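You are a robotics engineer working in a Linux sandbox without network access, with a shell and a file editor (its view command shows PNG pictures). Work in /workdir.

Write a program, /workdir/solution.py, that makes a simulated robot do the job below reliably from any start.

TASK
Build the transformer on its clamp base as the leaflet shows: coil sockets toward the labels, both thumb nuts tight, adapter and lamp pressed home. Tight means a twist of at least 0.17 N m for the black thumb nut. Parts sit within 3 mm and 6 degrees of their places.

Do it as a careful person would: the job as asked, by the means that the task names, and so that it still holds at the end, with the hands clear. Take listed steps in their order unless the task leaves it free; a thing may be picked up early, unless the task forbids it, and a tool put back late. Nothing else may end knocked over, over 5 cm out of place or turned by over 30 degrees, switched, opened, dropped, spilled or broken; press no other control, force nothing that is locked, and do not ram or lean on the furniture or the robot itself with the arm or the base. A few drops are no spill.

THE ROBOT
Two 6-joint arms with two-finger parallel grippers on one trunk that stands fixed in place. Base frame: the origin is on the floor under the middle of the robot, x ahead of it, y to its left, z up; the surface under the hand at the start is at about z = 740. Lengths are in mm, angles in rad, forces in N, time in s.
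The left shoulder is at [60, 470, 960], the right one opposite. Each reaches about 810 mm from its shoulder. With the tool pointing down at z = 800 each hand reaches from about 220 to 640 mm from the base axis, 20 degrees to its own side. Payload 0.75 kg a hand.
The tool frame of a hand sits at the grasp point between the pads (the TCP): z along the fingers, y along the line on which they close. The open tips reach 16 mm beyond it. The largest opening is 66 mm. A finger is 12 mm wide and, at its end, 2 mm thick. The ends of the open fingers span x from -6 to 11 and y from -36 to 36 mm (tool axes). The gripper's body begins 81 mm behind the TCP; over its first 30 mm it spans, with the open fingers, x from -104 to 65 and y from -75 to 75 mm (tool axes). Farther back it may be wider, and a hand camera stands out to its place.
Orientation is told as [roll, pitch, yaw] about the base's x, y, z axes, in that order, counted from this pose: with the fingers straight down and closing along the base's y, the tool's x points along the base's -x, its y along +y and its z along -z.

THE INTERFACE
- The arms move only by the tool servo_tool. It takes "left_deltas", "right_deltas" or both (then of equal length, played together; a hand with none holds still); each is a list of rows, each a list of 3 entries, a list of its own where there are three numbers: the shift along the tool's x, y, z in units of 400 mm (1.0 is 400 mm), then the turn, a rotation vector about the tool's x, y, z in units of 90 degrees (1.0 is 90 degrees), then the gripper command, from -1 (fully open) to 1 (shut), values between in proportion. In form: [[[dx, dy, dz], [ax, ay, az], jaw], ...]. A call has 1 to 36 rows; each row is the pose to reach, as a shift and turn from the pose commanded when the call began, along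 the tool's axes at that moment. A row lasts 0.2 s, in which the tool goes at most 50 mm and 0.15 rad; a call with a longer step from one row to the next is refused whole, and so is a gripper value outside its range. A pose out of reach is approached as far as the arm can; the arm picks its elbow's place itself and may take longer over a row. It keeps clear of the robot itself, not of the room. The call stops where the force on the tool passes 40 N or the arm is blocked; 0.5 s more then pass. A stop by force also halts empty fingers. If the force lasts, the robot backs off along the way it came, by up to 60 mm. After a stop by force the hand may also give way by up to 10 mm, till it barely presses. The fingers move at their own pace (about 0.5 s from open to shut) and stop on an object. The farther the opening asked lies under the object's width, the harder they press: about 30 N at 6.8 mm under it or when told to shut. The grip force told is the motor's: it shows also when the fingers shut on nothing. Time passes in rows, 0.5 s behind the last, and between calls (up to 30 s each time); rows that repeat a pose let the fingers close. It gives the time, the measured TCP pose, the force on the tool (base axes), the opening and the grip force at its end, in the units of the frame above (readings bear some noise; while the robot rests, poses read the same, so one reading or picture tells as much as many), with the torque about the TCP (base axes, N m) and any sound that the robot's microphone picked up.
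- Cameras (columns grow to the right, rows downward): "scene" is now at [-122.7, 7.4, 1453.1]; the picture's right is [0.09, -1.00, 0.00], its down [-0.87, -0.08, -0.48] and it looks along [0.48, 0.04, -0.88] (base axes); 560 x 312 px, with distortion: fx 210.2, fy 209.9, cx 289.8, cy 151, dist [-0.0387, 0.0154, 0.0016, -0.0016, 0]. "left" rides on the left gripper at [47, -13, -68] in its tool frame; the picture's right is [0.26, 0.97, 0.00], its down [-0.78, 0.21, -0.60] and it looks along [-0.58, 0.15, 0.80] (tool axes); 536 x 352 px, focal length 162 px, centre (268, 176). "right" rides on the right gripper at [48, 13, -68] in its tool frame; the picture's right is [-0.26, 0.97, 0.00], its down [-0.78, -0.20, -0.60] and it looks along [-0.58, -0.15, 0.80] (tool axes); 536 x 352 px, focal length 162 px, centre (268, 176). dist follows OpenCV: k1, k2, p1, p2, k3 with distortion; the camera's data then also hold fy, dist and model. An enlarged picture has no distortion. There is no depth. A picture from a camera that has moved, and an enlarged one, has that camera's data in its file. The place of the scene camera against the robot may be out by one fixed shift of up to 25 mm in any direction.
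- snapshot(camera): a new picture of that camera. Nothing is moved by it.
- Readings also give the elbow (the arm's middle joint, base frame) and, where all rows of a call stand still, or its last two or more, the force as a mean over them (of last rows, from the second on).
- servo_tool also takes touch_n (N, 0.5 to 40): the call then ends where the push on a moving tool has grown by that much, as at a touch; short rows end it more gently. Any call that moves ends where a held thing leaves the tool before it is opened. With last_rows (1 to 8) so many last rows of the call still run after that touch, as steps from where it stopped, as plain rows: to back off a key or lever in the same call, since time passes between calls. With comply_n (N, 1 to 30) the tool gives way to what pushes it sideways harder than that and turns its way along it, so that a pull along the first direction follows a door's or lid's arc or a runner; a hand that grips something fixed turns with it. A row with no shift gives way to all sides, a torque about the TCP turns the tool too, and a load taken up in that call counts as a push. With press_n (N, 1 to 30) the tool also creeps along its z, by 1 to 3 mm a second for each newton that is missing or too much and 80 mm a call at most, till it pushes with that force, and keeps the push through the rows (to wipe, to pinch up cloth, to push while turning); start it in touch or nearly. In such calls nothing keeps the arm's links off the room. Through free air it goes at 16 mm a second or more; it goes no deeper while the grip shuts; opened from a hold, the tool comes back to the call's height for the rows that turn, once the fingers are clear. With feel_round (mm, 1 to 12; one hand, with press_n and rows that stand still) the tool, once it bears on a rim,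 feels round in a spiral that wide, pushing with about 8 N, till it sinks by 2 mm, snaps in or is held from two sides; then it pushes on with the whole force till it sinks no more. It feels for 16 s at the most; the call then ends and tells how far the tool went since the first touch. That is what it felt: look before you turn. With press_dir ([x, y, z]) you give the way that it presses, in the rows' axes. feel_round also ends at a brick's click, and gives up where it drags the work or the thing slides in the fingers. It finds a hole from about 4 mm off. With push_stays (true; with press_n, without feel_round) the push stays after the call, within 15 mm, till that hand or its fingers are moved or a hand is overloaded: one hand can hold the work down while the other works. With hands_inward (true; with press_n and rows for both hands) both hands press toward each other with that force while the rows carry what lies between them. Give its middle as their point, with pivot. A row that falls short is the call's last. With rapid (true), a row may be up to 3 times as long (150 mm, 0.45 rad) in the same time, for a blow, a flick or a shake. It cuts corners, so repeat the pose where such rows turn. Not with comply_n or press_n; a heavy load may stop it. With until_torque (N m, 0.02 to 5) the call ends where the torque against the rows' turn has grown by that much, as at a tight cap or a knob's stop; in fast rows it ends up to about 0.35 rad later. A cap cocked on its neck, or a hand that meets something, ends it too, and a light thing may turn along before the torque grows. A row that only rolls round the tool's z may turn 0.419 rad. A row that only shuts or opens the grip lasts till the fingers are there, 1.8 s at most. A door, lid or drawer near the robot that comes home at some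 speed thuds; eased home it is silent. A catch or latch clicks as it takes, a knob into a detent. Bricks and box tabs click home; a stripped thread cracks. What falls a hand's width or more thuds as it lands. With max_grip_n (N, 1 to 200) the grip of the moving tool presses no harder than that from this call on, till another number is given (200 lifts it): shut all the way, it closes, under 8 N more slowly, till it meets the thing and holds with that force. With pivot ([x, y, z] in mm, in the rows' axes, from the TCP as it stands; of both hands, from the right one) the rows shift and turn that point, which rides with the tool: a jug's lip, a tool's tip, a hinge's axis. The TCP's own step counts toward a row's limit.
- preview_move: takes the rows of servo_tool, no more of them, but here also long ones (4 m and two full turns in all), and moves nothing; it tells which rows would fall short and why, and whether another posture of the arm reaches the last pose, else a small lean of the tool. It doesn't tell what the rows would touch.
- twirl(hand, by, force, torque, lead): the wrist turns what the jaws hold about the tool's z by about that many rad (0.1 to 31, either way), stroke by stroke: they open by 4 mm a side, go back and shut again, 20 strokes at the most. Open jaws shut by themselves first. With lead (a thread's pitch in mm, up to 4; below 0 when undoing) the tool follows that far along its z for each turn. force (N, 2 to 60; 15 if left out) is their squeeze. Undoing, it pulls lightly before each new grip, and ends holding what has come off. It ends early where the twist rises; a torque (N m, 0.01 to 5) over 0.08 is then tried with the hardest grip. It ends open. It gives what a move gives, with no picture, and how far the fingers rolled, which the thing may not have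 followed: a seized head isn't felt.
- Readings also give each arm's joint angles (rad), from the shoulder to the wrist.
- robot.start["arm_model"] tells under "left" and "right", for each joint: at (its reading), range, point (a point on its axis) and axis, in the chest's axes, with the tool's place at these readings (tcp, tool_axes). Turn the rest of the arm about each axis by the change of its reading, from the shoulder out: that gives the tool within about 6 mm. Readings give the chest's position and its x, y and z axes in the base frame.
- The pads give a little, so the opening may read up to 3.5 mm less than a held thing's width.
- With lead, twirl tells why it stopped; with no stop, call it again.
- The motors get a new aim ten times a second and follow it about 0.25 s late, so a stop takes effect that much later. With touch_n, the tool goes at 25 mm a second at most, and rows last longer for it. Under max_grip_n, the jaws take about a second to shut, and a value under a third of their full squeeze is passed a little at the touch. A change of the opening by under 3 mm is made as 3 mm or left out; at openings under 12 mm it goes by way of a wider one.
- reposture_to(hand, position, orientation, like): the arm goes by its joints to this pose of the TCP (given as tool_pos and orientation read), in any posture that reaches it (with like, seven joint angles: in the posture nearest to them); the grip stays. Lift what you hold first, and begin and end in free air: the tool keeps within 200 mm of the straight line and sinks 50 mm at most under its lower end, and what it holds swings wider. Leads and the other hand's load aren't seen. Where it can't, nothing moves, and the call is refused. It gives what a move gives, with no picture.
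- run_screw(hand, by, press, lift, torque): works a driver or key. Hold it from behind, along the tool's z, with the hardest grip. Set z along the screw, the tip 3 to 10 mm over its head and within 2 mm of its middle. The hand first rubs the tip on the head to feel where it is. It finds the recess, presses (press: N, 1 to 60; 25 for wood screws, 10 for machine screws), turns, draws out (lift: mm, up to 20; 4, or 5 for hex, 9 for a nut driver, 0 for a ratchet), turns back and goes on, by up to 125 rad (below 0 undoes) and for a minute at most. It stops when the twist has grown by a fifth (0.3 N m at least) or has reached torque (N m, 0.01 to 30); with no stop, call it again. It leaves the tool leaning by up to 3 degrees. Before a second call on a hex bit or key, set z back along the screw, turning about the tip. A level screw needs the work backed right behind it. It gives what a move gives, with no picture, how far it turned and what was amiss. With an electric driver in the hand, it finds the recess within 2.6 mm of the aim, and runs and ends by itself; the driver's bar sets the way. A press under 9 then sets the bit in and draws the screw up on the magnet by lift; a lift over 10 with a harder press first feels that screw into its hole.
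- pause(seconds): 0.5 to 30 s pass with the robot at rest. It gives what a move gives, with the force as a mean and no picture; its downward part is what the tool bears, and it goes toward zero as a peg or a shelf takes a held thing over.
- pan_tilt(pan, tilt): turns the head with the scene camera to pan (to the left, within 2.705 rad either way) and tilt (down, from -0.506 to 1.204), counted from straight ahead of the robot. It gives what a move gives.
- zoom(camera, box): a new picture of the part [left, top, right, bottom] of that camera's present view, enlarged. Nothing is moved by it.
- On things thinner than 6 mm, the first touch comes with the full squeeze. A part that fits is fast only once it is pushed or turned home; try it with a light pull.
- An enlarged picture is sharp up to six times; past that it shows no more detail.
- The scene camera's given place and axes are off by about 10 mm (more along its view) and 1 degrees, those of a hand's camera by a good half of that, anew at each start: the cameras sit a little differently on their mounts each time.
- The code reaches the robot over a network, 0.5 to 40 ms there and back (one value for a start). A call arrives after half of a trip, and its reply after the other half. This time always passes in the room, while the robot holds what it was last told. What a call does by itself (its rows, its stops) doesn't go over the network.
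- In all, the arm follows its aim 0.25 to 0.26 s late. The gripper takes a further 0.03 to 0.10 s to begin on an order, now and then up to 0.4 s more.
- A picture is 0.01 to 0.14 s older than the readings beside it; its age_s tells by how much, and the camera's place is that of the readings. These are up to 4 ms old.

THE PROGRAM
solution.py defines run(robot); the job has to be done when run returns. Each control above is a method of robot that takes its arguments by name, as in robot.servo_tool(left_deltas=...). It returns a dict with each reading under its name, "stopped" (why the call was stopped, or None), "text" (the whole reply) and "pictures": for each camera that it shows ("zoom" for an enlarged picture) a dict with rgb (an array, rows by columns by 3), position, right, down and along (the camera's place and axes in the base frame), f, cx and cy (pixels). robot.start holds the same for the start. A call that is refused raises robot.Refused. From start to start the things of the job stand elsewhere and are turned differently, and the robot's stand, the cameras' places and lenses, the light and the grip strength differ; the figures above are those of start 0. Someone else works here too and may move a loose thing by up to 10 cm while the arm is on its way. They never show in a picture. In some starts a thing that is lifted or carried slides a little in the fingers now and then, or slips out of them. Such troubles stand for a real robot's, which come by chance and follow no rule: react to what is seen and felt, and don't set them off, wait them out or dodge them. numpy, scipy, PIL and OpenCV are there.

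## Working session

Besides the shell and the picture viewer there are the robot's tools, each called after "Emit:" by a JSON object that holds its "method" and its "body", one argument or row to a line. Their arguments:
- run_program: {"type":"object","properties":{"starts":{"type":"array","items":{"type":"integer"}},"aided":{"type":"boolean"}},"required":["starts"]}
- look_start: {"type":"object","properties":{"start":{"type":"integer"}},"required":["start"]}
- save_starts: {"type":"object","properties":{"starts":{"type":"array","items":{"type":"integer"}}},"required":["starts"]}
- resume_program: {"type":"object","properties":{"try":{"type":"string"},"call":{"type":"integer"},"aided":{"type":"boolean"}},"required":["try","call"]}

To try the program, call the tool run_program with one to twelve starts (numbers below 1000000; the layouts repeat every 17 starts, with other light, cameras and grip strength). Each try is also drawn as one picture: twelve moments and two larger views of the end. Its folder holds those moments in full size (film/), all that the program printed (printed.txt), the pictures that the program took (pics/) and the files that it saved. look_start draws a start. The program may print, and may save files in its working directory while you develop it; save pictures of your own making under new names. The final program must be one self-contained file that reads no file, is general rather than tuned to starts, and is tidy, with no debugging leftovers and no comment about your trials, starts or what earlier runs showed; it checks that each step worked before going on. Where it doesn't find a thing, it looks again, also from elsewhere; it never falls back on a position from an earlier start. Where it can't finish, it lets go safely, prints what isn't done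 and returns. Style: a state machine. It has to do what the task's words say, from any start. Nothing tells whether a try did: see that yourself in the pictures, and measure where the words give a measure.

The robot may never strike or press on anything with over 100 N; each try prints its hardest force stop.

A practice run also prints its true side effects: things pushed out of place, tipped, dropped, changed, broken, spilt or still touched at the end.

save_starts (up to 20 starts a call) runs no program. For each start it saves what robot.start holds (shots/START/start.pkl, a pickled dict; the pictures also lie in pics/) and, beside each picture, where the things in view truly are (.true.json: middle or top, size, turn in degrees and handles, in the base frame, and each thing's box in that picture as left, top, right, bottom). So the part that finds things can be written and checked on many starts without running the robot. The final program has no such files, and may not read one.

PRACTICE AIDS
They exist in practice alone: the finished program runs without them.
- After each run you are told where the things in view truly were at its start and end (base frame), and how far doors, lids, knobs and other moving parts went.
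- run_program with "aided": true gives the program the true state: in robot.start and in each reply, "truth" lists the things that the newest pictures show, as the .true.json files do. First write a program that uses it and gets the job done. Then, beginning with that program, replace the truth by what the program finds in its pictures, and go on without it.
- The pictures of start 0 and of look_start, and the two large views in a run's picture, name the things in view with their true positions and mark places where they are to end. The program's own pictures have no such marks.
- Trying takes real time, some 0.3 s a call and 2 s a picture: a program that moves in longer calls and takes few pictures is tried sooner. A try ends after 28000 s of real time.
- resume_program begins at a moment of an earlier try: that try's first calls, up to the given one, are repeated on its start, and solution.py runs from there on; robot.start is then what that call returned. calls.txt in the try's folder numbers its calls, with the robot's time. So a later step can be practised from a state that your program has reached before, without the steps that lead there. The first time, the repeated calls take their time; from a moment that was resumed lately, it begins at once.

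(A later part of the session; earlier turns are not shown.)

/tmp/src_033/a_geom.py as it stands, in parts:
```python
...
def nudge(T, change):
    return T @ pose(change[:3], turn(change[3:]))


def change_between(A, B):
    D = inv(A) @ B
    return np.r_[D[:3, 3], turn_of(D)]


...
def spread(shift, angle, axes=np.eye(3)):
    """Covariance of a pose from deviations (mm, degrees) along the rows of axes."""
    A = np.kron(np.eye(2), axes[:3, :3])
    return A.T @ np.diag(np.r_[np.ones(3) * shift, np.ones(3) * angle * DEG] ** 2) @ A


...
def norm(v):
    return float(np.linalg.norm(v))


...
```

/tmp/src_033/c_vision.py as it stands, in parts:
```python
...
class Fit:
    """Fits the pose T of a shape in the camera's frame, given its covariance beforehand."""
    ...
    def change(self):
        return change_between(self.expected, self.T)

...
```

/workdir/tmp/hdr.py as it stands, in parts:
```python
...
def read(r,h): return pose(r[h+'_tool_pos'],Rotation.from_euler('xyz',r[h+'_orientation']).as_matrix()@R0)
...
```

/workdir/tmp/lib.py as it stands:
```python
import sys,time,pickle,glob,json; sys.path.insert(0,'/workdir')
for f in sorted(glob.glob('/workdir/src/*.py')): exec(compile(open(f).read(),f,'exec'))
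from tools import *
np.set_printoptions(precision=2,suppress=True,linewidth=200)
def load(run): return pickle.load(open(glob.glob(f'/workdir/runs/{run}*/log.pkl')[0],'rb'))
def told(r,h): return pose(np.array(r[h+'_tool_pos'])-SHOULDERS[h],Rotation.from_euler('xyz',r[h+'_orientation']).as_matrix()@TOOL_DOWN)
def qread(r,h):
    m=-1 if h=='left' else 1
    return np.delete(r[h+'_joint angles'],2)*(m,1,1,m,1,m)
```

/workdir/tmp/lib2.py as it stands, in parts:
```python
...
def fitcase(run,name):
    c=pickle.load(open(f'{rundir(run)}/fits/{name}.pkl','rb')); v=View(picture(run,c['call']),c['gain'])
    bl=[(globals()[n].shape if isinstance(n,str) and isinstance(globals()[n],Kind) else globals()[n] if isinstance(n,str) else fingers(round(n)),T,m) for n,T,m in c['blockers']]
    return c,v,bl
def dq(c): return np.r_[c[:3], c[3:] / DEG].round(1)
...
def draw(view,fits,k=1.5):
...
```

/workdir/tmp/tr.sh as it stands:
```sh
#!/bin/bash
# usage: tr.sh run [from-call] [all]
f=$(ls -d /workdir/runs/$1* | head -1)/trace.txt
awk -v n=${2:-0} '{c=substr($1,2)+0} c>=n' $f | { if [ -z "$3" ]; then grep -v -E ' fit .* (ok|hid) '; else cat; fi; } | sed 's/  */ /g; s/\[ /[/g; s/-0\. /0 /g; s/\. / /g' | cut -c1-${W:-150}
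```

```bash
cd /workdir && rm -f tmp/a.png; python tools.py tmp/a.png 2 0.8 runs/033_start2/fits/0044_left.jpg runs/033_start2/fits/0053_left.jpg runs/033_start2/fits/0057_left.jpg runs/033_start2/fits/0119_left.jpg; W=170 tmp/tr.sh 033_start2 15 all | sed -n 13,50p
```

```text
[15 10s] locate scene core 1.4 [527.7 220.6 784 0 0 90 ] 0.76
[15 10s] fit s core ok n240 s0.77 v1.00 m1 [-2.6 -0.9 2.9 0 0.2 0 ]
[15 10s] locate scene yoke 1.47 [349.8 227.2 750 0 0 110 ] 0.66
[15 10s] fit s yoke ok n133 s0.72 v1.00 m1 [1.9 1.2 -3.2 0.1 -0.1 0 ]
[15 10s] locate scene lamp 1.24 [674.7 -279.1 748.8 57.7 -82.4 -84.6] 0.67
[15 10s] fit s lamp ok n88 s0.68 v1.00 m0 [0.6 -0.2 -0.5 -0.1 0 -0.1]
[15 10s] locate scene adapter 1.28 [601.5 -237.6 780 0 0 -89.9] 0.61
[15 10s] fit s adapter ok n108 s0.62 v1.00 m0 [0.1 0 -0.1 0.1 0 0 ]
[15 10s] locate scene thumb nut 1.52 [411.7 -259.8 756.5 0 0 20 ] 0.78
[15 10s] fit s thumb nut ok n67 s0.79 v1.00 m0 [-0.1 0.1 0.2 0 0 -0.7]
[15 10s] locate scene thumb nut 1.48 [377.8 -150.2 756.3 2.3 -8.6 0 ] 0.77
[15 10s] fit s thumb nut ok n67 s0.78 v1.00 m1 [0.7 -0.3 -1.3 -0.6 1.4 -2.5]
[18 36s] fit r fingers ok n147 s0.56 v1.00 m5 [2.5 -1.9 -3.2 0.6 0.7 0.8]
[18 36s] fit r base ok n300 s0.62 v1.00 m8 [-25.2 -30.8 -8.4 -1.5 1.1 -4.6]
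[18 36s] fit r board ok n190 s0.76 v0.65 m10 [1.8 -0.8 0 -0.7 0.6 -0.2]
[19 36s] fit r base ok n1015 s0.72 v1.00 m16 [-1.1 -2.2 1.3 0.4 0.5 0 ]
[22 40s] fit r fingers ok n157 s0.56 v1.00 m1 [0 0 0 0.2 0.2 0.1]
[22 40s] fit r base ok n287 s0.62 v1.00 m5 [1.6 6.1 0.5 0.5 0.2 -0.1]
[22 40s] fit r board ok n108 s0.78 v0.64 m1 [-0.2 0.2 -0.5 -0.1 0.2 -0.2]
[23 40s] fit r base ok n739 s0.73 v1.00 m3 [-0.5 0 0.8 0 0.4 -0.2]
[26 44s] fit r fingers ok n148 s0.53 v1.00 m0 [0.1 0 -0.1 0.1 0.1 0.1]
[26 44s] fit r base ok n293 s0.70 v0.77 m3 [0.3 -1 2.8 0.1 -0.4 -0.2]
[26 44s] fit r board ok n186 s0.67 v0.76 m5 [1.2 0.1 -0.4 0.2 0.5 0 ]
[27 44s] fit r base ok n804 s0.68 v0.79 m3 [-1.8 0.1 1.7 0.1 0.2 -0.1]
[31 53s] fit l fingers ok n148 s0.69 v1.00 m4 [10.7 -1.2 -6.5 0 0.4 -0.3]
[31 53s] fit l base ok n246 s0.53 v0.96 m7 [-12.8 6.2 -1.8 -1 0.5 3.4]
[31 53s] fit l board ok n203 s0.74 v0.76 m1 [0 0.6 0.7 0.2 0 0.2]
[32 53s] fit l base ok n964 s0.70 v0.97 m2 [-0.1 0.5 0.1 -0.4 -0.1 -0.2]
[35 57s] fit l fingers ok n168 s0.68 v1.00 m1 [0.1 0 -0.1 0.2 0.2 -0.2]
[35 57s] fit l base ok n279 s0.59 v1.00 m4 [-3.3 -0.6 -0.8 -0.4 0.3 -0.1]
[35 57s] fit l board ok n114 s0.76 v0.70 m2 [-0.7 0.5 1.1 -0.1 0.3 0.3]
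[36 57s] fit l base ok n734 s0.70 v1.00 m4 [-0.6 -0.2 0.7 -0.2 0.3 0.1]
[39 61s] fit l fingers ok n167 s0.68 v1.00 m1 [0.1 0.1 -0.2 -0.1 0.2 -0.1]
[39 61s] fit l base ok n249 s0.54 v0.81 m1 [1.4 0.8 1 -0.1 -0.3 0 ]
[39 61s] fit l board ok n220 s0.75 v0.72 m1 [0.2 0.3 -0.5 0.3 -0.2 0.1]
[40 61s] fit l base ok n861 s0.67 v0.85 m1 [0.2 0.4 0.1 0 0.2 0 ]
[40 61s] == check (134)
[40 61s] == choose (134)
```

View /workdir/tmp/a.png

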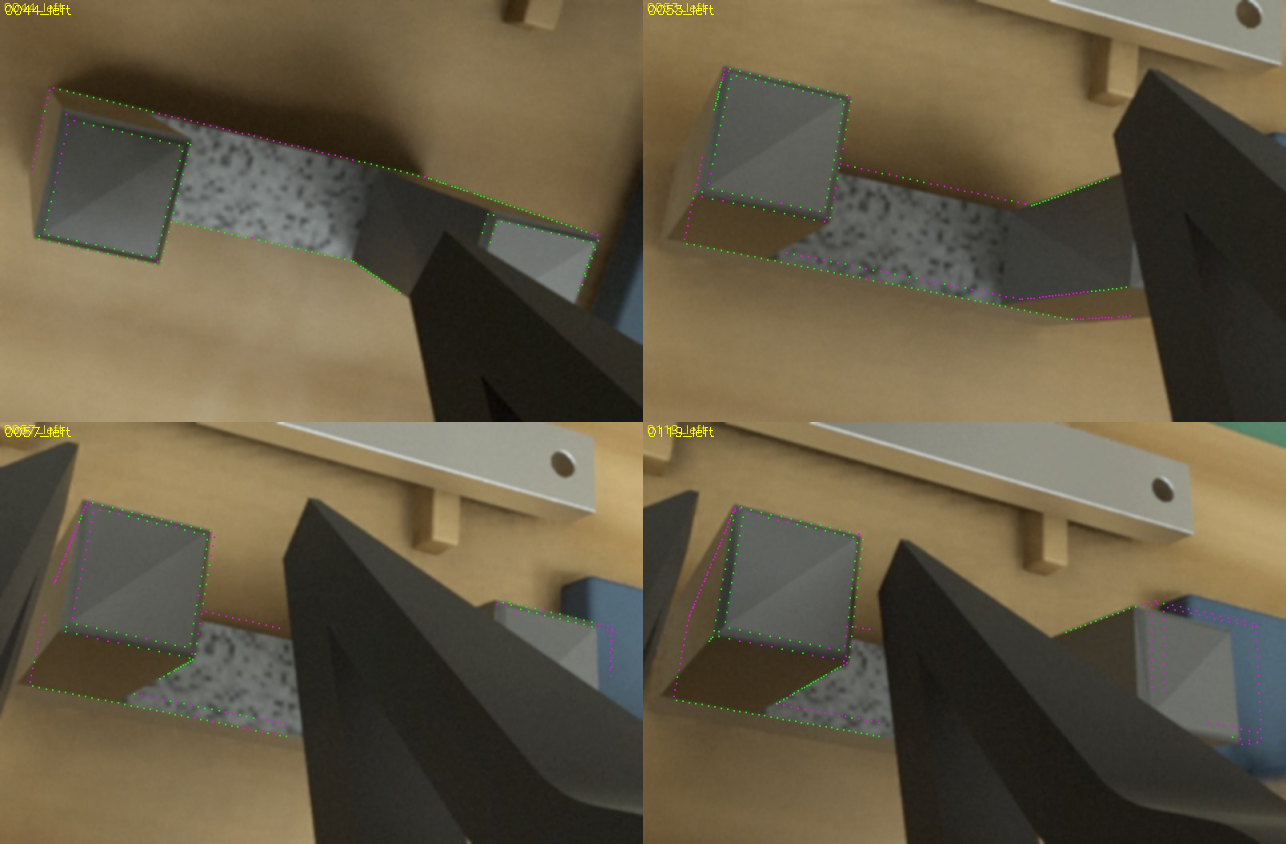

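```bash
cd /workdir && W=170 tmp/tr.sh 033_start2 40 all | sed -n 2,24p; cat > tmp/t40.py <<'E'
exec(open('/workdir/tmp/lib2.py').read())
import sys
run=sys.argv[1]; ims=[]
for name in sys.argv[2:]:
    c,v,bl=fitcase(run,name)
    print(name,'prior sd',dq(np.sqrt(np.diag(c['cov']))))
    res=[]
    for k,(cov) in enumerate([c['cov'],3*c['cov']+spread(4,2),3*c['cov']+spread(4,4),3*c['cov']+spread(6,6)]):
      for seed in range(3):
        f=Fit(v,globals()[c['kind']].shape,c['T'],cov,bl,seed=seed)
        print(k,seed,round(f.support,2),round(f.count),dq(f.change), round(f.change@np.linalg.solve(c['cov'],f.change)))
        res.append(f)
    ims.append(draw(v,[max(res,key=lambda f:f.support)],1.2))
cv2.imwrite('/workdir/tmp/a.png',np.hstack(ims))
E
rm -f tmp/a.png; python tmp/t40.py 033_start2 0044_left_0 0057_left_0
```

```text
[40 61s] == check (134)
[40 61s] == choose (134)
[40 61s] core left at [505.1 219.6 784.1 0.1 0.1 90.1] grasp [35 6.7 29.9 114.9 -114.9 22.9] rest False
[40 61s] == approach (135)
[44 70s] fit l core ok n171 s0.54 v0.79 m1 [-1.7 0.5 -0.7 0 0.4 0.4]
[50 70s] locate left core 1.2 [503.8 219.9 784 0.3 0.3 90.5] 0.65
[50 70s] fit l core ok n174 s0.66 v0.77 m1 [-0.1 -0.3 -1 0 0 0 ]
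[50 70s] == choose (148)
[50 70s] core left at [503.5 218 782.8 -1.8 2.2 90.7] grasp [35 9.8 25.5 95.8 -95.8 47.3] rest False
[50 70s] == approach (148)
[53 77s] fit l core ok n159 s0.51 v0.69 m5 [3 0.5 2.1 -1.1 -2.2 -0.5]
[53 77s] == grasp (154)
[56 80s] fit l fingers ok n172 s0.80 v1.00 m9 [0.8 -0.1 -0.9 0.1 0.3 0.1]
[57 80s] fit l core NO n116 s0.27 v0.55 m6 [0.5 0.3 0 0.5 -0.7 -0.6]
[57 80s] SETBACK core it is not where it was
[57 80s] == recover (159)
[58 83s] == search (161)
[69 90s] fit s board ok n439 s0.79 v0.91 m0 [-1.5 -0.1 0.6 -0.1 0.1 0 ]
[69 90s] fit s leaflet ok n132 s0.48 v1.00 m4 [6.7 -0.7 -6.4 0 0 0 ]
[69 90s] fit s base ok n804 s0.73 v1.00 m0 [-1.5 0.1 2.1 0 0 0 ]
[69 90s] fit s red coil ok n212 s0.68 v1.00 m0 [0.8 -0.1 -0.8 0.1 0 0.2]
[69 90s] fit s blue coil ok n244 s0.68 v1.00 m0 [0.3 -0.1 -0.7 -0.1 0 -0.2]
[69 90s] fit s bar ok n329 s0.76 v0.93 m0 [-1.1 -0.4 0.9 0.1 -0.2 0.3]
0044_left_0 prior sd [2.6 2.9 1.6 1.1 1.1 3. ]
0 0 0.54 171 [ 0.5  1.7 -0.7  0.4 -0.   0.4] 1
0 1 0.54 171 [ 0.6  1.7 -0.7  0.4 -0.1  0.4] 1
0 2 0.54 171 [ 0.6  1.7 -0.7  0.4 -0.1  0.4] 1
1 0 0.59 152 [-1.7  2.3 -3.8  0.4  2.4  0.9] 12
1 1 0.59 152 [-1.7  2.3 -3.8  0.4  2.4  0.9] 12
1 2 0.59 152 [-1.7  2.3 -3.8  0.4  2.4  0.9] 12
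2 0 0.54 171 [ 0.5  1.7 -0.8  0.4  0.   0.4] 1
2 1 0.59 152 [-1.7  2.3 -3.8  0.4  2.4  0.9] 12
2 2 0.59 152 [-1.7  2.3 -3.8  0.4  2.5  0.9] 12
3 0 0.54 171 [ 0.5  1.7 -0.8  0.4  0.   0.4] 1
3 1 0.54 171 [ 0.5  1.7 -0.8  0.4  0.   0.4] 1
3 2 0.54 171 [ 0.5  1.7 -0.8  0.4  0.   0.4] 1
0057_left_0 prior sd [1.  1.  1.3 0.4 0.5 0.4]
0 0 0.27 116 [ 0.3 -0.5 -0.  -0.7 -0.4 -0.6] 6
0 1 0.25 114 [ 0.2 -0.5 -0.1 -0.7 -0.4 -0.7] 5
0 2 0.25 114 [ 0.2 -0.5 -0.1 -0.7 -0.4 -0.7] 5
1 0 0.53 134 [ 2.8 -0.5  0.2 -0.9 -3.7  0.4] 74
1 1 0.52 134 [ 2.8 -0.5  0.2 -0.9 -3.7  0.4] 75
1 2 0.52 133 [ 2.8 -0.5  0.2 -0.9 -3.7  0.4] 75
2 0 0.52 133 [ 2.9 -0.5  0.3 -0.9 -3.8  0.4] 78
2 1 0.52 134 [ 2.8 -0.5  0.2 -0.9 -3.8  0.4] 77
2 2 0.51 133 [ 2.9 -0.5  0.3 -0.9 -3.8  0.4] 78
3 0 0.52 133 [ 2.9 -0.5  0.3 -0.9 -3.8  0.4] 79
3 1 0.53 134 [ 2.9 -0.5  0.3 -0.9 -3.8  0.4] 79
3 2 0.53 133 [ 2.9 -0.5  0.3 -0.9 -3.8  0.4] 80
```

View /workdir/tmp/a.png

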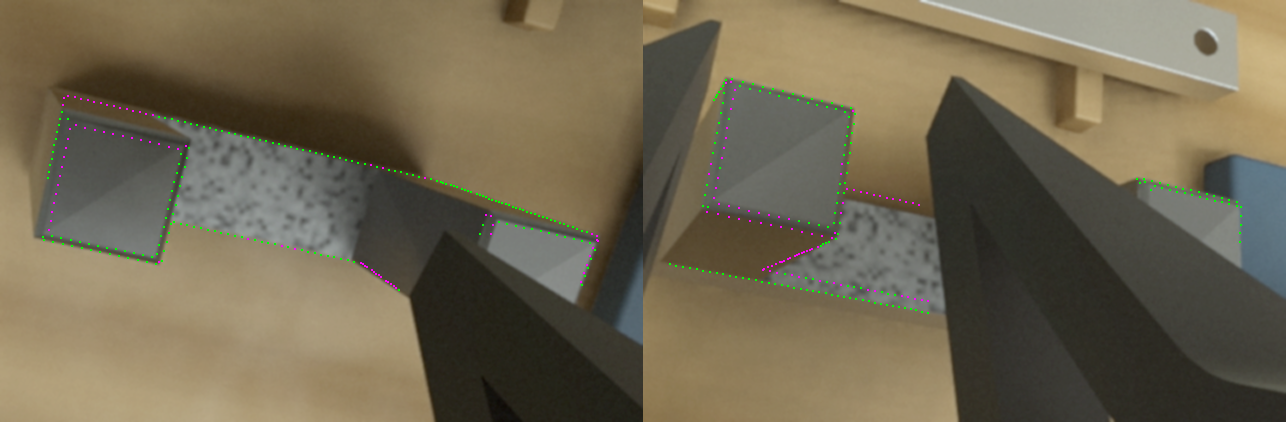

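```bash
cd /workdir && cat src/b_parts.py | sed -n 1,125p; cat > tmp/t41.py <<'E'
exec(open('/workdir/tmp/lib2.py').read())
import sys
run=sys.argv[1]; ims=[]
rng=np.random.default_rng(0)
for name in sys.argv[2:]:
    c,v,bl=fitcase(run,name)
    res=[]
    cov=c['cov']+spread(2,2)
    for k in range(60):
        T=nudge(c['T'],rng.multivariate_normal(np.zeros(6),cov))
        f=Fit(v,globals()[c['kind']].shape,T,cov*0.5,bl,seed=k)
        if f.count>10: res.append(f)
    res.sort(key=lambda f:-f.support)
    last=None
    for f in res[:30]:
        ch=change_between(c['T'],f.T)
        if last is None or norm(ch[:3]-last[:3])>1: print(round(f.support,2),round(f.count),dq(ch), round(ch@np.linalg.solve(c['cov'],ch)))
        last=ch
    ims.append(draw(v,[res[0]],1.2))
cv2.imwrite('/workdir/tmp/a.png',np.hstack(ims))
E
rm -f tmp/a.png; python tmp/t41.py 033_start2 0044_left_0 0057_left_0
```

```text
# ---------------------------------------------------------------------------
# The kit. On the board and the base, x runs from the blue label to the red
# one and the labels lie toward -y.
# ---------------------------------------------------------------------------

TABLE_TOP, BOARD_TOP = 740.0, 749.0
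POST_X, LEG_X, PIN_X, SOCKET_Y = 82.0, 35.0, 9.5, -36.5
POCKET_FLOOR, STUD_TOP = 14.0, 128.0
SIDES = (-1, 1)
LEVEL = np.eye(3)
HALF_TURN = [LEVEL, rot_z(np.pi)]
BRICK_TURNS = HALF_TURN + [rot_x(np.pi), rot_y(np.pi)]
X_AXIS, Y_AXIS, Z_AXIS = np.eye(3)


class Kind:
    """A sort of thing.

    colours: paints by which it is found.  rests: turns in which it can lie on a table.
    twins: turns that leave it the same.  grips: (point, closing axis, width, cost).
    poor_grips: those that serve only to move it."""

    def __init__(self, shape, colours, rests=(LEVEL,), twins=(LEVEL,), grips=(), poor_grips=(), weight=0.0,
                 balance=(0, 0, 0)):
        self.shape, self.colours, self.rests, self.twins = shape, colours, rests, twins
        self.grips, self.poor_grips, self.weight, self.balance = grips, poor_grips, weight, np.array(balance, float)
        _, first = np.unique((shape.point / 4).round(), axis=0, return_index=True)
        boxes = [s.corners for s in shape.solids if not s.smooth]
        self.skin = np.vstack([shape.point[first]] + boxes)


def make_board():
    solids = [box((-310, 310), (-135, 135), (-9, 0), "wood", 0.5), box((185, 285), (74, 106), (0, 20))]
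    solids += [box((x - 3.5, x + 3.5), (63, 111), (0, 10)) for x in (-250, -140)]
    return Kind(Shape(solids, step=4), ["wood"])


def make_leaflet():
    tent = Solid([(x, y, z) for x in (-210, 210) for y, z in ((-96, 0), (96, 0), (0, 265))], "white")
    return Kind(Shape([tent], step=5), ["white"])


def make_base():
    solids = [box((-100, 100), (-52, 52), (0, 12), "navy", 1.0)]
    solids += frame((58.7, 24.4), (45.7, 10.7), (12, 30.7), "navy")
    for side in SIDES:
        solids += [lathe(side * POST_X, 0, [(12, 6), (103.3, 6)], "steel"),
                   lathe(side * POST_X, 0, [(103.3, 2.9), (STUD_TOP - 1, 2.9), (STUD_TOP, 1.9)], "steel")]
    marks = [(rectangle((-95.4, 95.4), (-49.3, -26.7), 12), UP, "white", "navy"),
             (rectangle((-92.2, -4.1), (-46.9, -29.2), 12), UP, "blue", "white"),
             (rectangle((4.1, 92.2), (-46.9, -29.2), 12), UP, "red", "white")]
    return Kind(Shape(solids, marks, step=2), ["navy", "red", "white"])


def make_core():
    solids = [box((-45, 45), (-10, 10), (-35, -15), "iron")]
    solids += [Solid(np.vstack([rectangle((x - r, x + r), (-r, r), z) for z, r in ((-15, 10), (33.8, 10), (35, 8.8))]), "iron")
               for x in (-LEG_X, LEG_X)]
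    grips = [((side * LEG_X, 0, z), X_AXIS, 20, 0) for side in SIDES for z in (0, 10, 22)]
    grips += [((x, 0, -25), Z_AXIS, 20, 0.3) for x in (-8, 0, 8)] + [((0, 0, -22), Y_AXIS, 20, 0.5)]
    grips += [((side * LEG_X, 0, 0), Y_AXIS, 20, 0.5) for side in SIDES]
    return Kind(Shape(solids), ["iron"], [LEVEL, rot_x(90 * DEG), rot_y(90 * DEG), rot_x(np.pi)],
                HALF_TURN, grips, weight=5.8, balance=(0, 0, -6.6))


def make_yoke():
    twins = [rot_x(k * 90 * DEG) @ twin for k in range(4) for twin in HALF_TURN]
    grips = [((x, 0, 0), axis, 20, 0) for x in (-24, -12, 0, 12, 24) for axis in (Y_AXIS, Z_AXIS)]
    return Kind(Shape([box((-45, 45), (-10, 10), (-10, 10), "iron", 0.5)]), ["iron"],
                [LEVEL, rot_y(90 * DEG)], twins, grips, weight=2.8)


def make_bar():
    marks = [(circle(side * POST_X, 0, 5 * face, 3.75, 16), face * UP, "steel", "white")
             for side in SIDES for face in SIDES]
    marks += [(rectangle((-92, 92), (-11, 11), 5 * face), face * UP, "white", "steel") for face in SIDES]
    grips = [((x, 0, 0), axis, width, abs(x) / 60)
             for x in (-36, -18, 0, 18, 36) for axis, width in ((Y_AXIS, 22), (Z_AXIS, 10))]
    return Kind(Shape([box((-92, 92), (-11, 11), (-5, 5), "steel", 0.5)], marks), ["white"],
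                [LEVEL, rot_x(90 * DEG)], BRICK_TURNS, grips, weight=1.1)


def make_coil(colour):
    bore = (10.75, 10.75)
    solids = frame((23, 23), bore, (18.8, 22), colour) + frame((23, 23), bore, (-22, -18.8), colour)
    solids += frame((21.4, 21.4), bore, (-18.8, 18.8), "copper")
    solids += [box((-23, 23), (-48, -23.2), (-22, 0.5), colour, 0.7)]
    marks = [(circle(side * PIN_X, SOCKET_Y, 0.5, radius, 16), UP, inside, outside) for side in SIDES
             for radius, inside, outside in ((2.35, "black", "white"), (3.7, "white", colour))]
    grips = [((0, y, z), X_AXIS, 46, cost) for y, z, cost in ((-4, 16, 0), (-4, 5, 0), (-35, -9, 0.3))]
    grips += [((0, 0, 16), Y_AXIS, 46, 0), ((0, 0, 12), Y_AXIS, 46, 0)]
    grips += [((x, y, 0), Z_AXIS, 44, 0.3) for x, y in ((-16, 0), (16, 0), (0, 16))]
    rests = [LEVEL, rot_x(np.pi), rot_y(90 * DEG), rot_y(-90 * DEG), rot_x(-90 * DEG), rot_x(90 * DEG)]
    return Kind(Shape(solids, marks), [colour, "copper"], rests, [LEVEL], grips, weight=1.2, balance=(0, -4, -1))


def make_module(colour, head):
    solids = [box((-17, 17), (-8.5, 8.5), (-11, 11), colour, 1.2)] + head
    solids += [lathe(side * PIN_X, 0, [(-26, 0.8), (-24.5, 1.9), (-11, 1.9)], "steel", 12) for side in SIDES]
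    grips = [((0, 0, z), X_AXIS, 34, abs(z) / 20) for z in (0, 3)] + [((0, 0, 3), Y_AXIS, 17, 0.3)]
    by_the_pins = [((0, 0, -19), X_AXIS, 22.8, 1.0)]
    return Kind(Shape(solids, step=1), [colour], [rot_x(90 * DEG), rot_y(90 * DEG)], HALF_TURN, grips, by_the_pins, weight=0.2)


def make_adapter():
    return make_module("iron", [lathe(0, 0, [(11, 6), (14, 6)], "steel"),
                                 lathe(0, 0, [(14, 4.8), (25.3, 4.8)], "steel")])


def make_lamp():
    bulb = [(23 + 6.1 * np.sin(a), 6.1 * np.cos(a)) for a in np.linspace(-1.2, 1.2, 6)]
    return make_module("white", [lathe(0, 0, [(11, 5), (17, 5)], "steel"), lathe(0, 0, bulb, "bulb", 12)])


def make_nut():
    solids = [lathe(0, 0, [(-3.5, 12.3), (7.5, 12.3)], "iron", 24), lathe(0, 0, [(-7.5, 7), (-3.5, 7)], "iron", 12)]
    marks = [(circle(0, 0, 7.5 * face, 3.35, 16), face * UP, "steel", "iron") for face in SIDES]
    twins = [rot_z(k * 30 * DEG) for k in range(12)]
    grips = [((0, 0, 2), twin[:, 0], 24.4, 0) for twin in twins[:6]]
    by_the_faces = [((0, 0, 0), Z_AXIS, 15, 0.5)]
    return Kind(Shape(solids, marks, step=1), ["iron"], [LEVEL, rot_x(np.pi), rot_x(90 * DEG)], twins, grips, by_the_faces, weight=0.1)


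0.59 153 [-1.7  2.3 -3.7  0.4  2.4  0.9] 11
0.57 173 [ 0.7  1.7 -0.4  0.4 -0.2  0.4] 1
0.53 136 [ 2.6 -0.6 -0.  -0.8 -3.5  0.3] 65
0.52 152 [ 2.9  1.1  0.7  2.  -3.7  0.5] 92
0.52 134 [ 2.8 -0.5  0.2 -0.9 -3.7  0.4] 73
0.52 151 [ 2.9  1.1  0.7  1.9 -3.8  0.5] 93
0.52 133 [ 2.8 -0.5  0.2 -0.9 -3.7  0.4] 75
0.52 151 [ 3.   1.2  0.8  1.9 -3.8  0.5] 96
0.52 134 [ 2.7 -0.5  0.1 -0.9 -3.6  0.3] 70
0.52 152 [ 2.8  1.1  0.6  2.  -3.6  0.4] 89
0.52 135 [ 2.6 -0.6 -0.1 -0.8 -3.4  0.3] 63
0.52 151 [ 2.8  1.1  0.6  2.  -3.6  0.4] 89
```

View /workdir/tmp/a.png

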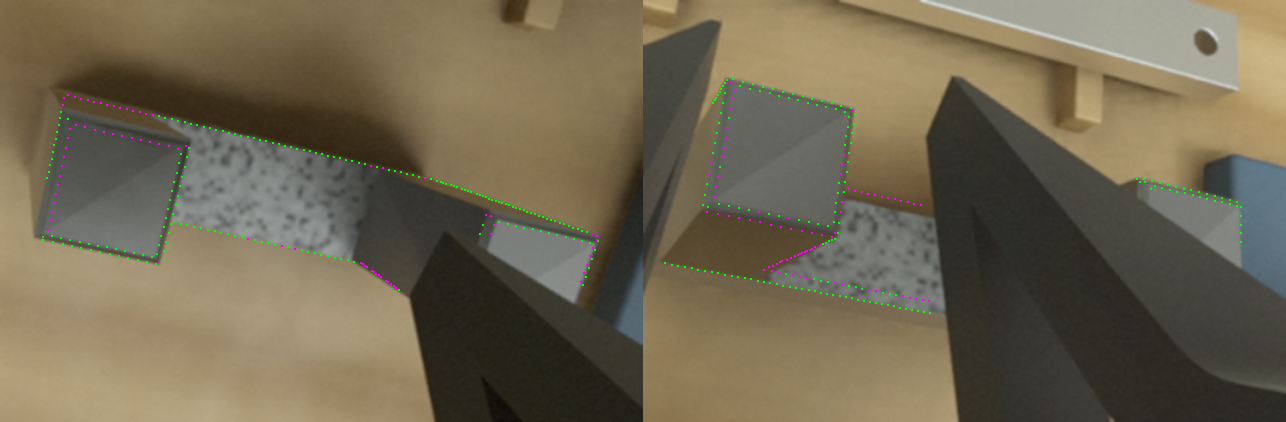

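```bash
cd /workdir && cat src/a_geom.py | sed -n 1,201p; sed -n 125,190p src/b_parts.py
```

```text
import dataclasses
import functools
import itertools

import cv2
import numpy as np
from scipy.optimize import linprog
from scipy.spatial import ConvexHull
from scipy.spatial.transform import Rotation

DEG = np.pi / 180
UP = np.array([0.0, 0.0, 1.0])


# ---------------------------------------------------------------------------
# Poses: 4 x 4 matrices in mm. A small change of a pose is a 6-vector
# (shift, rotation vector) along the pose's own axes.
# ---------------------------------------------------------------------------

def pose(position=(0, 0, 0), rotation=None):
    T = np.eye(4)
    T[:3, 3] = position
    if rotation is not None:
        T[:3, :3] = rotation
    return T


def turn(vector):
    return cv2.Rodrigues(np.asarray(vector, float))[0]


def turn_of(R):
    return Rotation.from_matrix(R[:3, :3]).as_rotvec()


def rot_x(a):
    return turn((a, 0, 0))


def rot_y(a):
    return turn((0, a, 0))


def rot_z(a):
    return turn((0, 0, a))


def inv(T):
    return pose(-T[:3, :3].T @ T[:3, 3], T[:3, :3].T)


def apply(T, points):
    return np.asarray(points, float) @ T[:3, :3].T + T[:3, 3]


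def nudge(T, change):
    return T @ pose(change[:3], turn(change[3:]))


def change_between(A, B):
    D = inv(A) @ B
    return np.r_[D[:3, 3], turn_of(D)]


def shifted(T, shift):
    return pose(T[:3, 3] + shift, T[:3, :3])


def adjoint(T):
    """Carries a small change from the frame T into the frame in which T is given."""
    R, p = T[:3, :3], T[:3, 3]
    A = np.zeros((6, 6))
    A[:3, :3] = A[3:, 3:] = R
    A[:3, 3:] = np.cross(p, R.T).T
    return A


def spread(shift, angle, axes=np.eye(3)):
    """Covariance of a pose from deviations (mm, degrees) along the rows of axes."""
    A = np.kron(np.eye(2), axes[:3, :3])
    return A.T @ np.diag(np.r_[np.ones(3) * shift, np.ones(3) * angle * DEG] ** 2) @ A


def unit(v):
    return v / np.maximum(np.linalg.norm(v, axis=-1, keepdims=True), 1e-9)


def norm(v):
    return float(np.linalg.norm(v))


def ramp(x, zero, one):
    return np.clip((x - zero) / (one - zero), 0, 1)


# ---------------------------------------------------------------------------
# Shapes: unions of convex solids, with sample points along their edges
# ---------------------------------------------------------------------------

class Solid:
    def __init__(self, corners, paint=None, rounding=0.0, smooth=False):
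        self.corners = np.array(corners, float)
        self.paint, self.rounding, self.smooth = paint, rounding, smooth
        planes = ConvexHull(self.corners).equations
        _, first = np.unique(np.round(planes, 4) + 0.0, axis=0, return_index=True)
        self.planes = planes[first]
        self.middle = (self.corners.min(0) + self.corners.max(0)) / 2
        self.radius = np.linalg.norm(self.corners - self.middle, axis=1).max()

    def gap(self, points):
        """Distance of points outside the solid's faces, negative inside."""
        return (points @ self.planes[:, :3].T + self.planes[:, 3]).max(-1)

    def edges(self):
        on = np.abs(self.corners @ self.planes[:, :3].T + self.planes[:, 3]) < 1e-4
        for i, j in zip(*np.nonzero(np.triu(on.T.astype(int) @ on, 1) >= 2)):
            ends = self.corners[on[:, i] & on[:, j]]
            yield ends[0], ends[-1], self.planes[i, :3], self.planes[j, :3]

    def hides(self, eye, points, margin):
        """Which points lie behind the solid, grown by margin, as seen from eye."""
        at_eye = self.planes[:, :3] @ eye + self.planes[:, 3] - margin
        rate = (points - eye) @ self.planes[:, :3].T
        t = -at_eye / np.where(np.abs(rate) < 1e-9, 1e-9, rate)
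        enter = np.where(rate < 0, t, 0).max(1)
        leave = np.where(rate >= 0, t, 1).min(1)
        return np.maximum(enter, 0) < np.minimum(leave, 1)


def box(x, y, z, paint=None, rounding=0.0):
    return Solid(list(itertools.product(x, y, z)), paint, rounding)


def circle(x, y, z, radius, n=24):
    a = np.arange(n) * 2 * np.pi / n
    return np.c_[x + radius * np.cos(a), y + radius * np.sin(a), np.full(n, float(z))]


def lathe(x, y, profile, paint, n=20):
    return Solid(np.vstack([circle(x, y, z, r, n) for z, r in profile]), paint, smooth=True)


def frame(outer, inner, z, paint):
    """Four boxes around a rectangular hole; outer and inner are half sizes."""
    (X, Y), (x, y) = outer, inner
    return [box((-X, X), (y, Y), z, paint), box((-X, X), (-Y, -y), z, paint),
            box((x, X), (-y, y), z, paint), box((-X, -x), (-y, y), z, paint)]


def rectangle(x, y, z):
    return np.array([(x[0], y[0], z), (x[1], y[0], z), (x[1], y[1], z), (x[0], y[1], z)], float)


def along(a, b, step):
    n = max(1, int(norm(b - a) / step + 0.37))
    return a + np.outer((np.arange(n) + 0.5) / n, b - a)


class Shape:
    """Solids and marks. A mark is (outline, normal, paint inside, paint outside)."""

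    def __init__(self, solids, marks=(), step=1.5):
        self.solids, self.marks = solids, marks
        self.corners = np.vstack([s.corners for s in solids])
        self.middle = (self.corners.min(0) + self.corners.max(0)) / 2
        self.radius = np.linalg.norm(self.corners - self.middle, axis=1).max()
        rows = [row for solid in solids if solid.paint for row in self._solid_edges(solid, step)]
        for outline, normal, inside, outside in marks:
            normal = np.array(normal, float)
            for a, b in zip(outline, np.roll(outline, -1, 0)):
                out = np.cross(unit(b - a), normal)
                out *= np.sign(out @ (a - outline.mean(0)))
                rows += [(p, unit(b - a), normal, normal, out, 0, False, inside, outside)
                         for p in along(a, b, step)]
        if rows:
            (self.point, self.tangent, self.face1, self.face2, self.out, self.rounding,
             self.smooth, self.inside, self.outside) = map(np.array, zip(*rows))

    def _solid_edges(self, solid, step):
        others = [s for s in self.solids if s is not solid]
        for a, b, n1, n2 in solid.edges():
            points, out = along(a, b, step), unit(n1 + n2)
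            free = np.ones(len(points), bool)
            for side in (unit(n1 - n2), unit(n2 - n1), out):
                for other in others:
                    free &= other.gap(points + 0.2 * side + 0.05 * out) > 0
            smooth = solid.smooth and n1 @ n2 > 0.6
            for p in points[free]:
                yield p, unit(b - a), n1, n2, out, solid.rounding, smooth, solid.paint, ""

    def gap(self, points):
        return np.min([s.gap(points) for s in self.solids], axis=0)

    def hides(self, eye, points, margin):
        rays, hidden = unit(points - eye), np.zeros(len(points), bool)
        for solid in self.solids:
            to = solid.middle - eye
            near = (to @ to - (rays @ to) ** 2 < (solid.radius + abs(margin) + 1) ** 2) & ~hidden
            if near.any():
                hidden[near] = solid.hides(eye, points[near], margin)
        return hidden

BOARD, LEAFLET, BASE = make_board(), make_leaflet(), make_base()
CORE, YOKE, BAR, NUT = make_core(), make_yoke(), make_bar(), make_nut()
BLUE_COIL, RED_COIL, ADAPTER, LAMP = make_coil("blue"), make_coil("red"), make_adapter(), make_lamp()
HOLDER_SLOTS = [pose((x, 90, 31)) for x in (209, 261)]
STORAGE = {BAR: [pose((-195, 87, 15))], ADAPTER: HOLDER_SLOTS, LAMP: HOLDER_SLOTS}  # on the board


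# ---------------------------------------------------------------------------
# The hand, in tool axes
# ---------------------------------------------------------------------------

FULL_OPENING = 66.0
FINGERTIP = np.array([3.2, 0.0, 16.4])
# Cross-sections of a finger: z, half width inside, half width outside, inner y, outer y.
FINGER_SECTIONS = np.array([(16.4, 4.95, 4.95, 0.33, 1.65), (-48, 27.9, 18.4, 6.4, 29.4), (-78, 26, 24, 6.4, 30)])


def finger_section(z, side, opening):
    inner, outer, near, far = (np.interp(-z, -FINGER_SECTIONS[:, 0], column) for column in FINGER_SECTIONS.T[1:])
    return np.array([(FINGERTIP[0] + x, side * (opening / 2 + y), z)
                     for x, y in ((-inner, near), (inner, near), (outer, far), (-outer, far))])


@functools.lru_cache(32)
def fingers(opening):
    """The fingers as the hand's camera sees them."""
    solids = []
    for side in SIDES:
        tip, slim, wide, root = (finger_section(z, side, opening) for z in (16.4, -20, -48, -78))
        knuckle = [(3 + 26 * np.cos(a), side * (opening / 2 + y), -54 + 26 * np.sin(a))
                   for a in np.arange(12) * 30 * DEG for y in (7, 30)]
        solids += [Solid(np.vstack([tip, slim]), "finger"), Solid(np.vstack([slim, wide])),
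                   Solid(np.vstack([root, knuckle]))]
    return Shape(solids, step=0.8)


HAND_BODY = Shape([box((-17, 31), (-76, 76), (-101, -77)), box((-41, 35), (-35, 35), (-220, -101)),
                   box((-116, -41), (-21, 21), (-141, -99)), box((31, 64), (-26, 26), (-101, -66))])
LIMB = Shape([box((-35, 35), (-35, 35), (-30, 330))])


def box_skin(x, y, z, step=12.5):
    """Points on the faces of a box, but for the face toward the wrist."""
    grid = np.array(list(itertools.product(*(np.linspace(a, b, int(np.ceil((b - a) / step)) + 1) for a, b in (x, y, z)))))
    return grid[np.isin(grid[:, 0], x) | np.isin(grid[:, 1], y) | (grid[:, 2] == z[1])]


@functools.lru_cache(64)
def hand_skin(side, opening):
    """Points on the hand, and the room in mm that each must keep."""
    parts = []
    for z in (16.4, 13, 9, 4, -2, -8, -15, -22, -30, -39, -48, -58, -68):
        for finger in SIDES:
            ring = finger_section(z, finger, opening)
            if z < 0:
                ring = np.vstack([ring, (ring + np.roll(ring, 1, 0))[1:] / 2])
            parts.append((ring, 1 if z > 0 else 3))
    camera_y = (-26, -6) if side == "left" else (6, 26)
    parts += [(box_skin((-17, 31), (-76, 76), (-101, -77)), 6), (box_skin((-41, 11), (-22, 22), (-136, -102), 17), 6),
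              (box_skin((-116, -41), (-21, 21), (-141, -99), 14), 6), (box_skin((42, 64), camera_y, (-96, -72)), 6)]
    return np.vstack([p for p, _ in parts]), np.concatenate([np.full(len(p), room) for p, room in parts])
```

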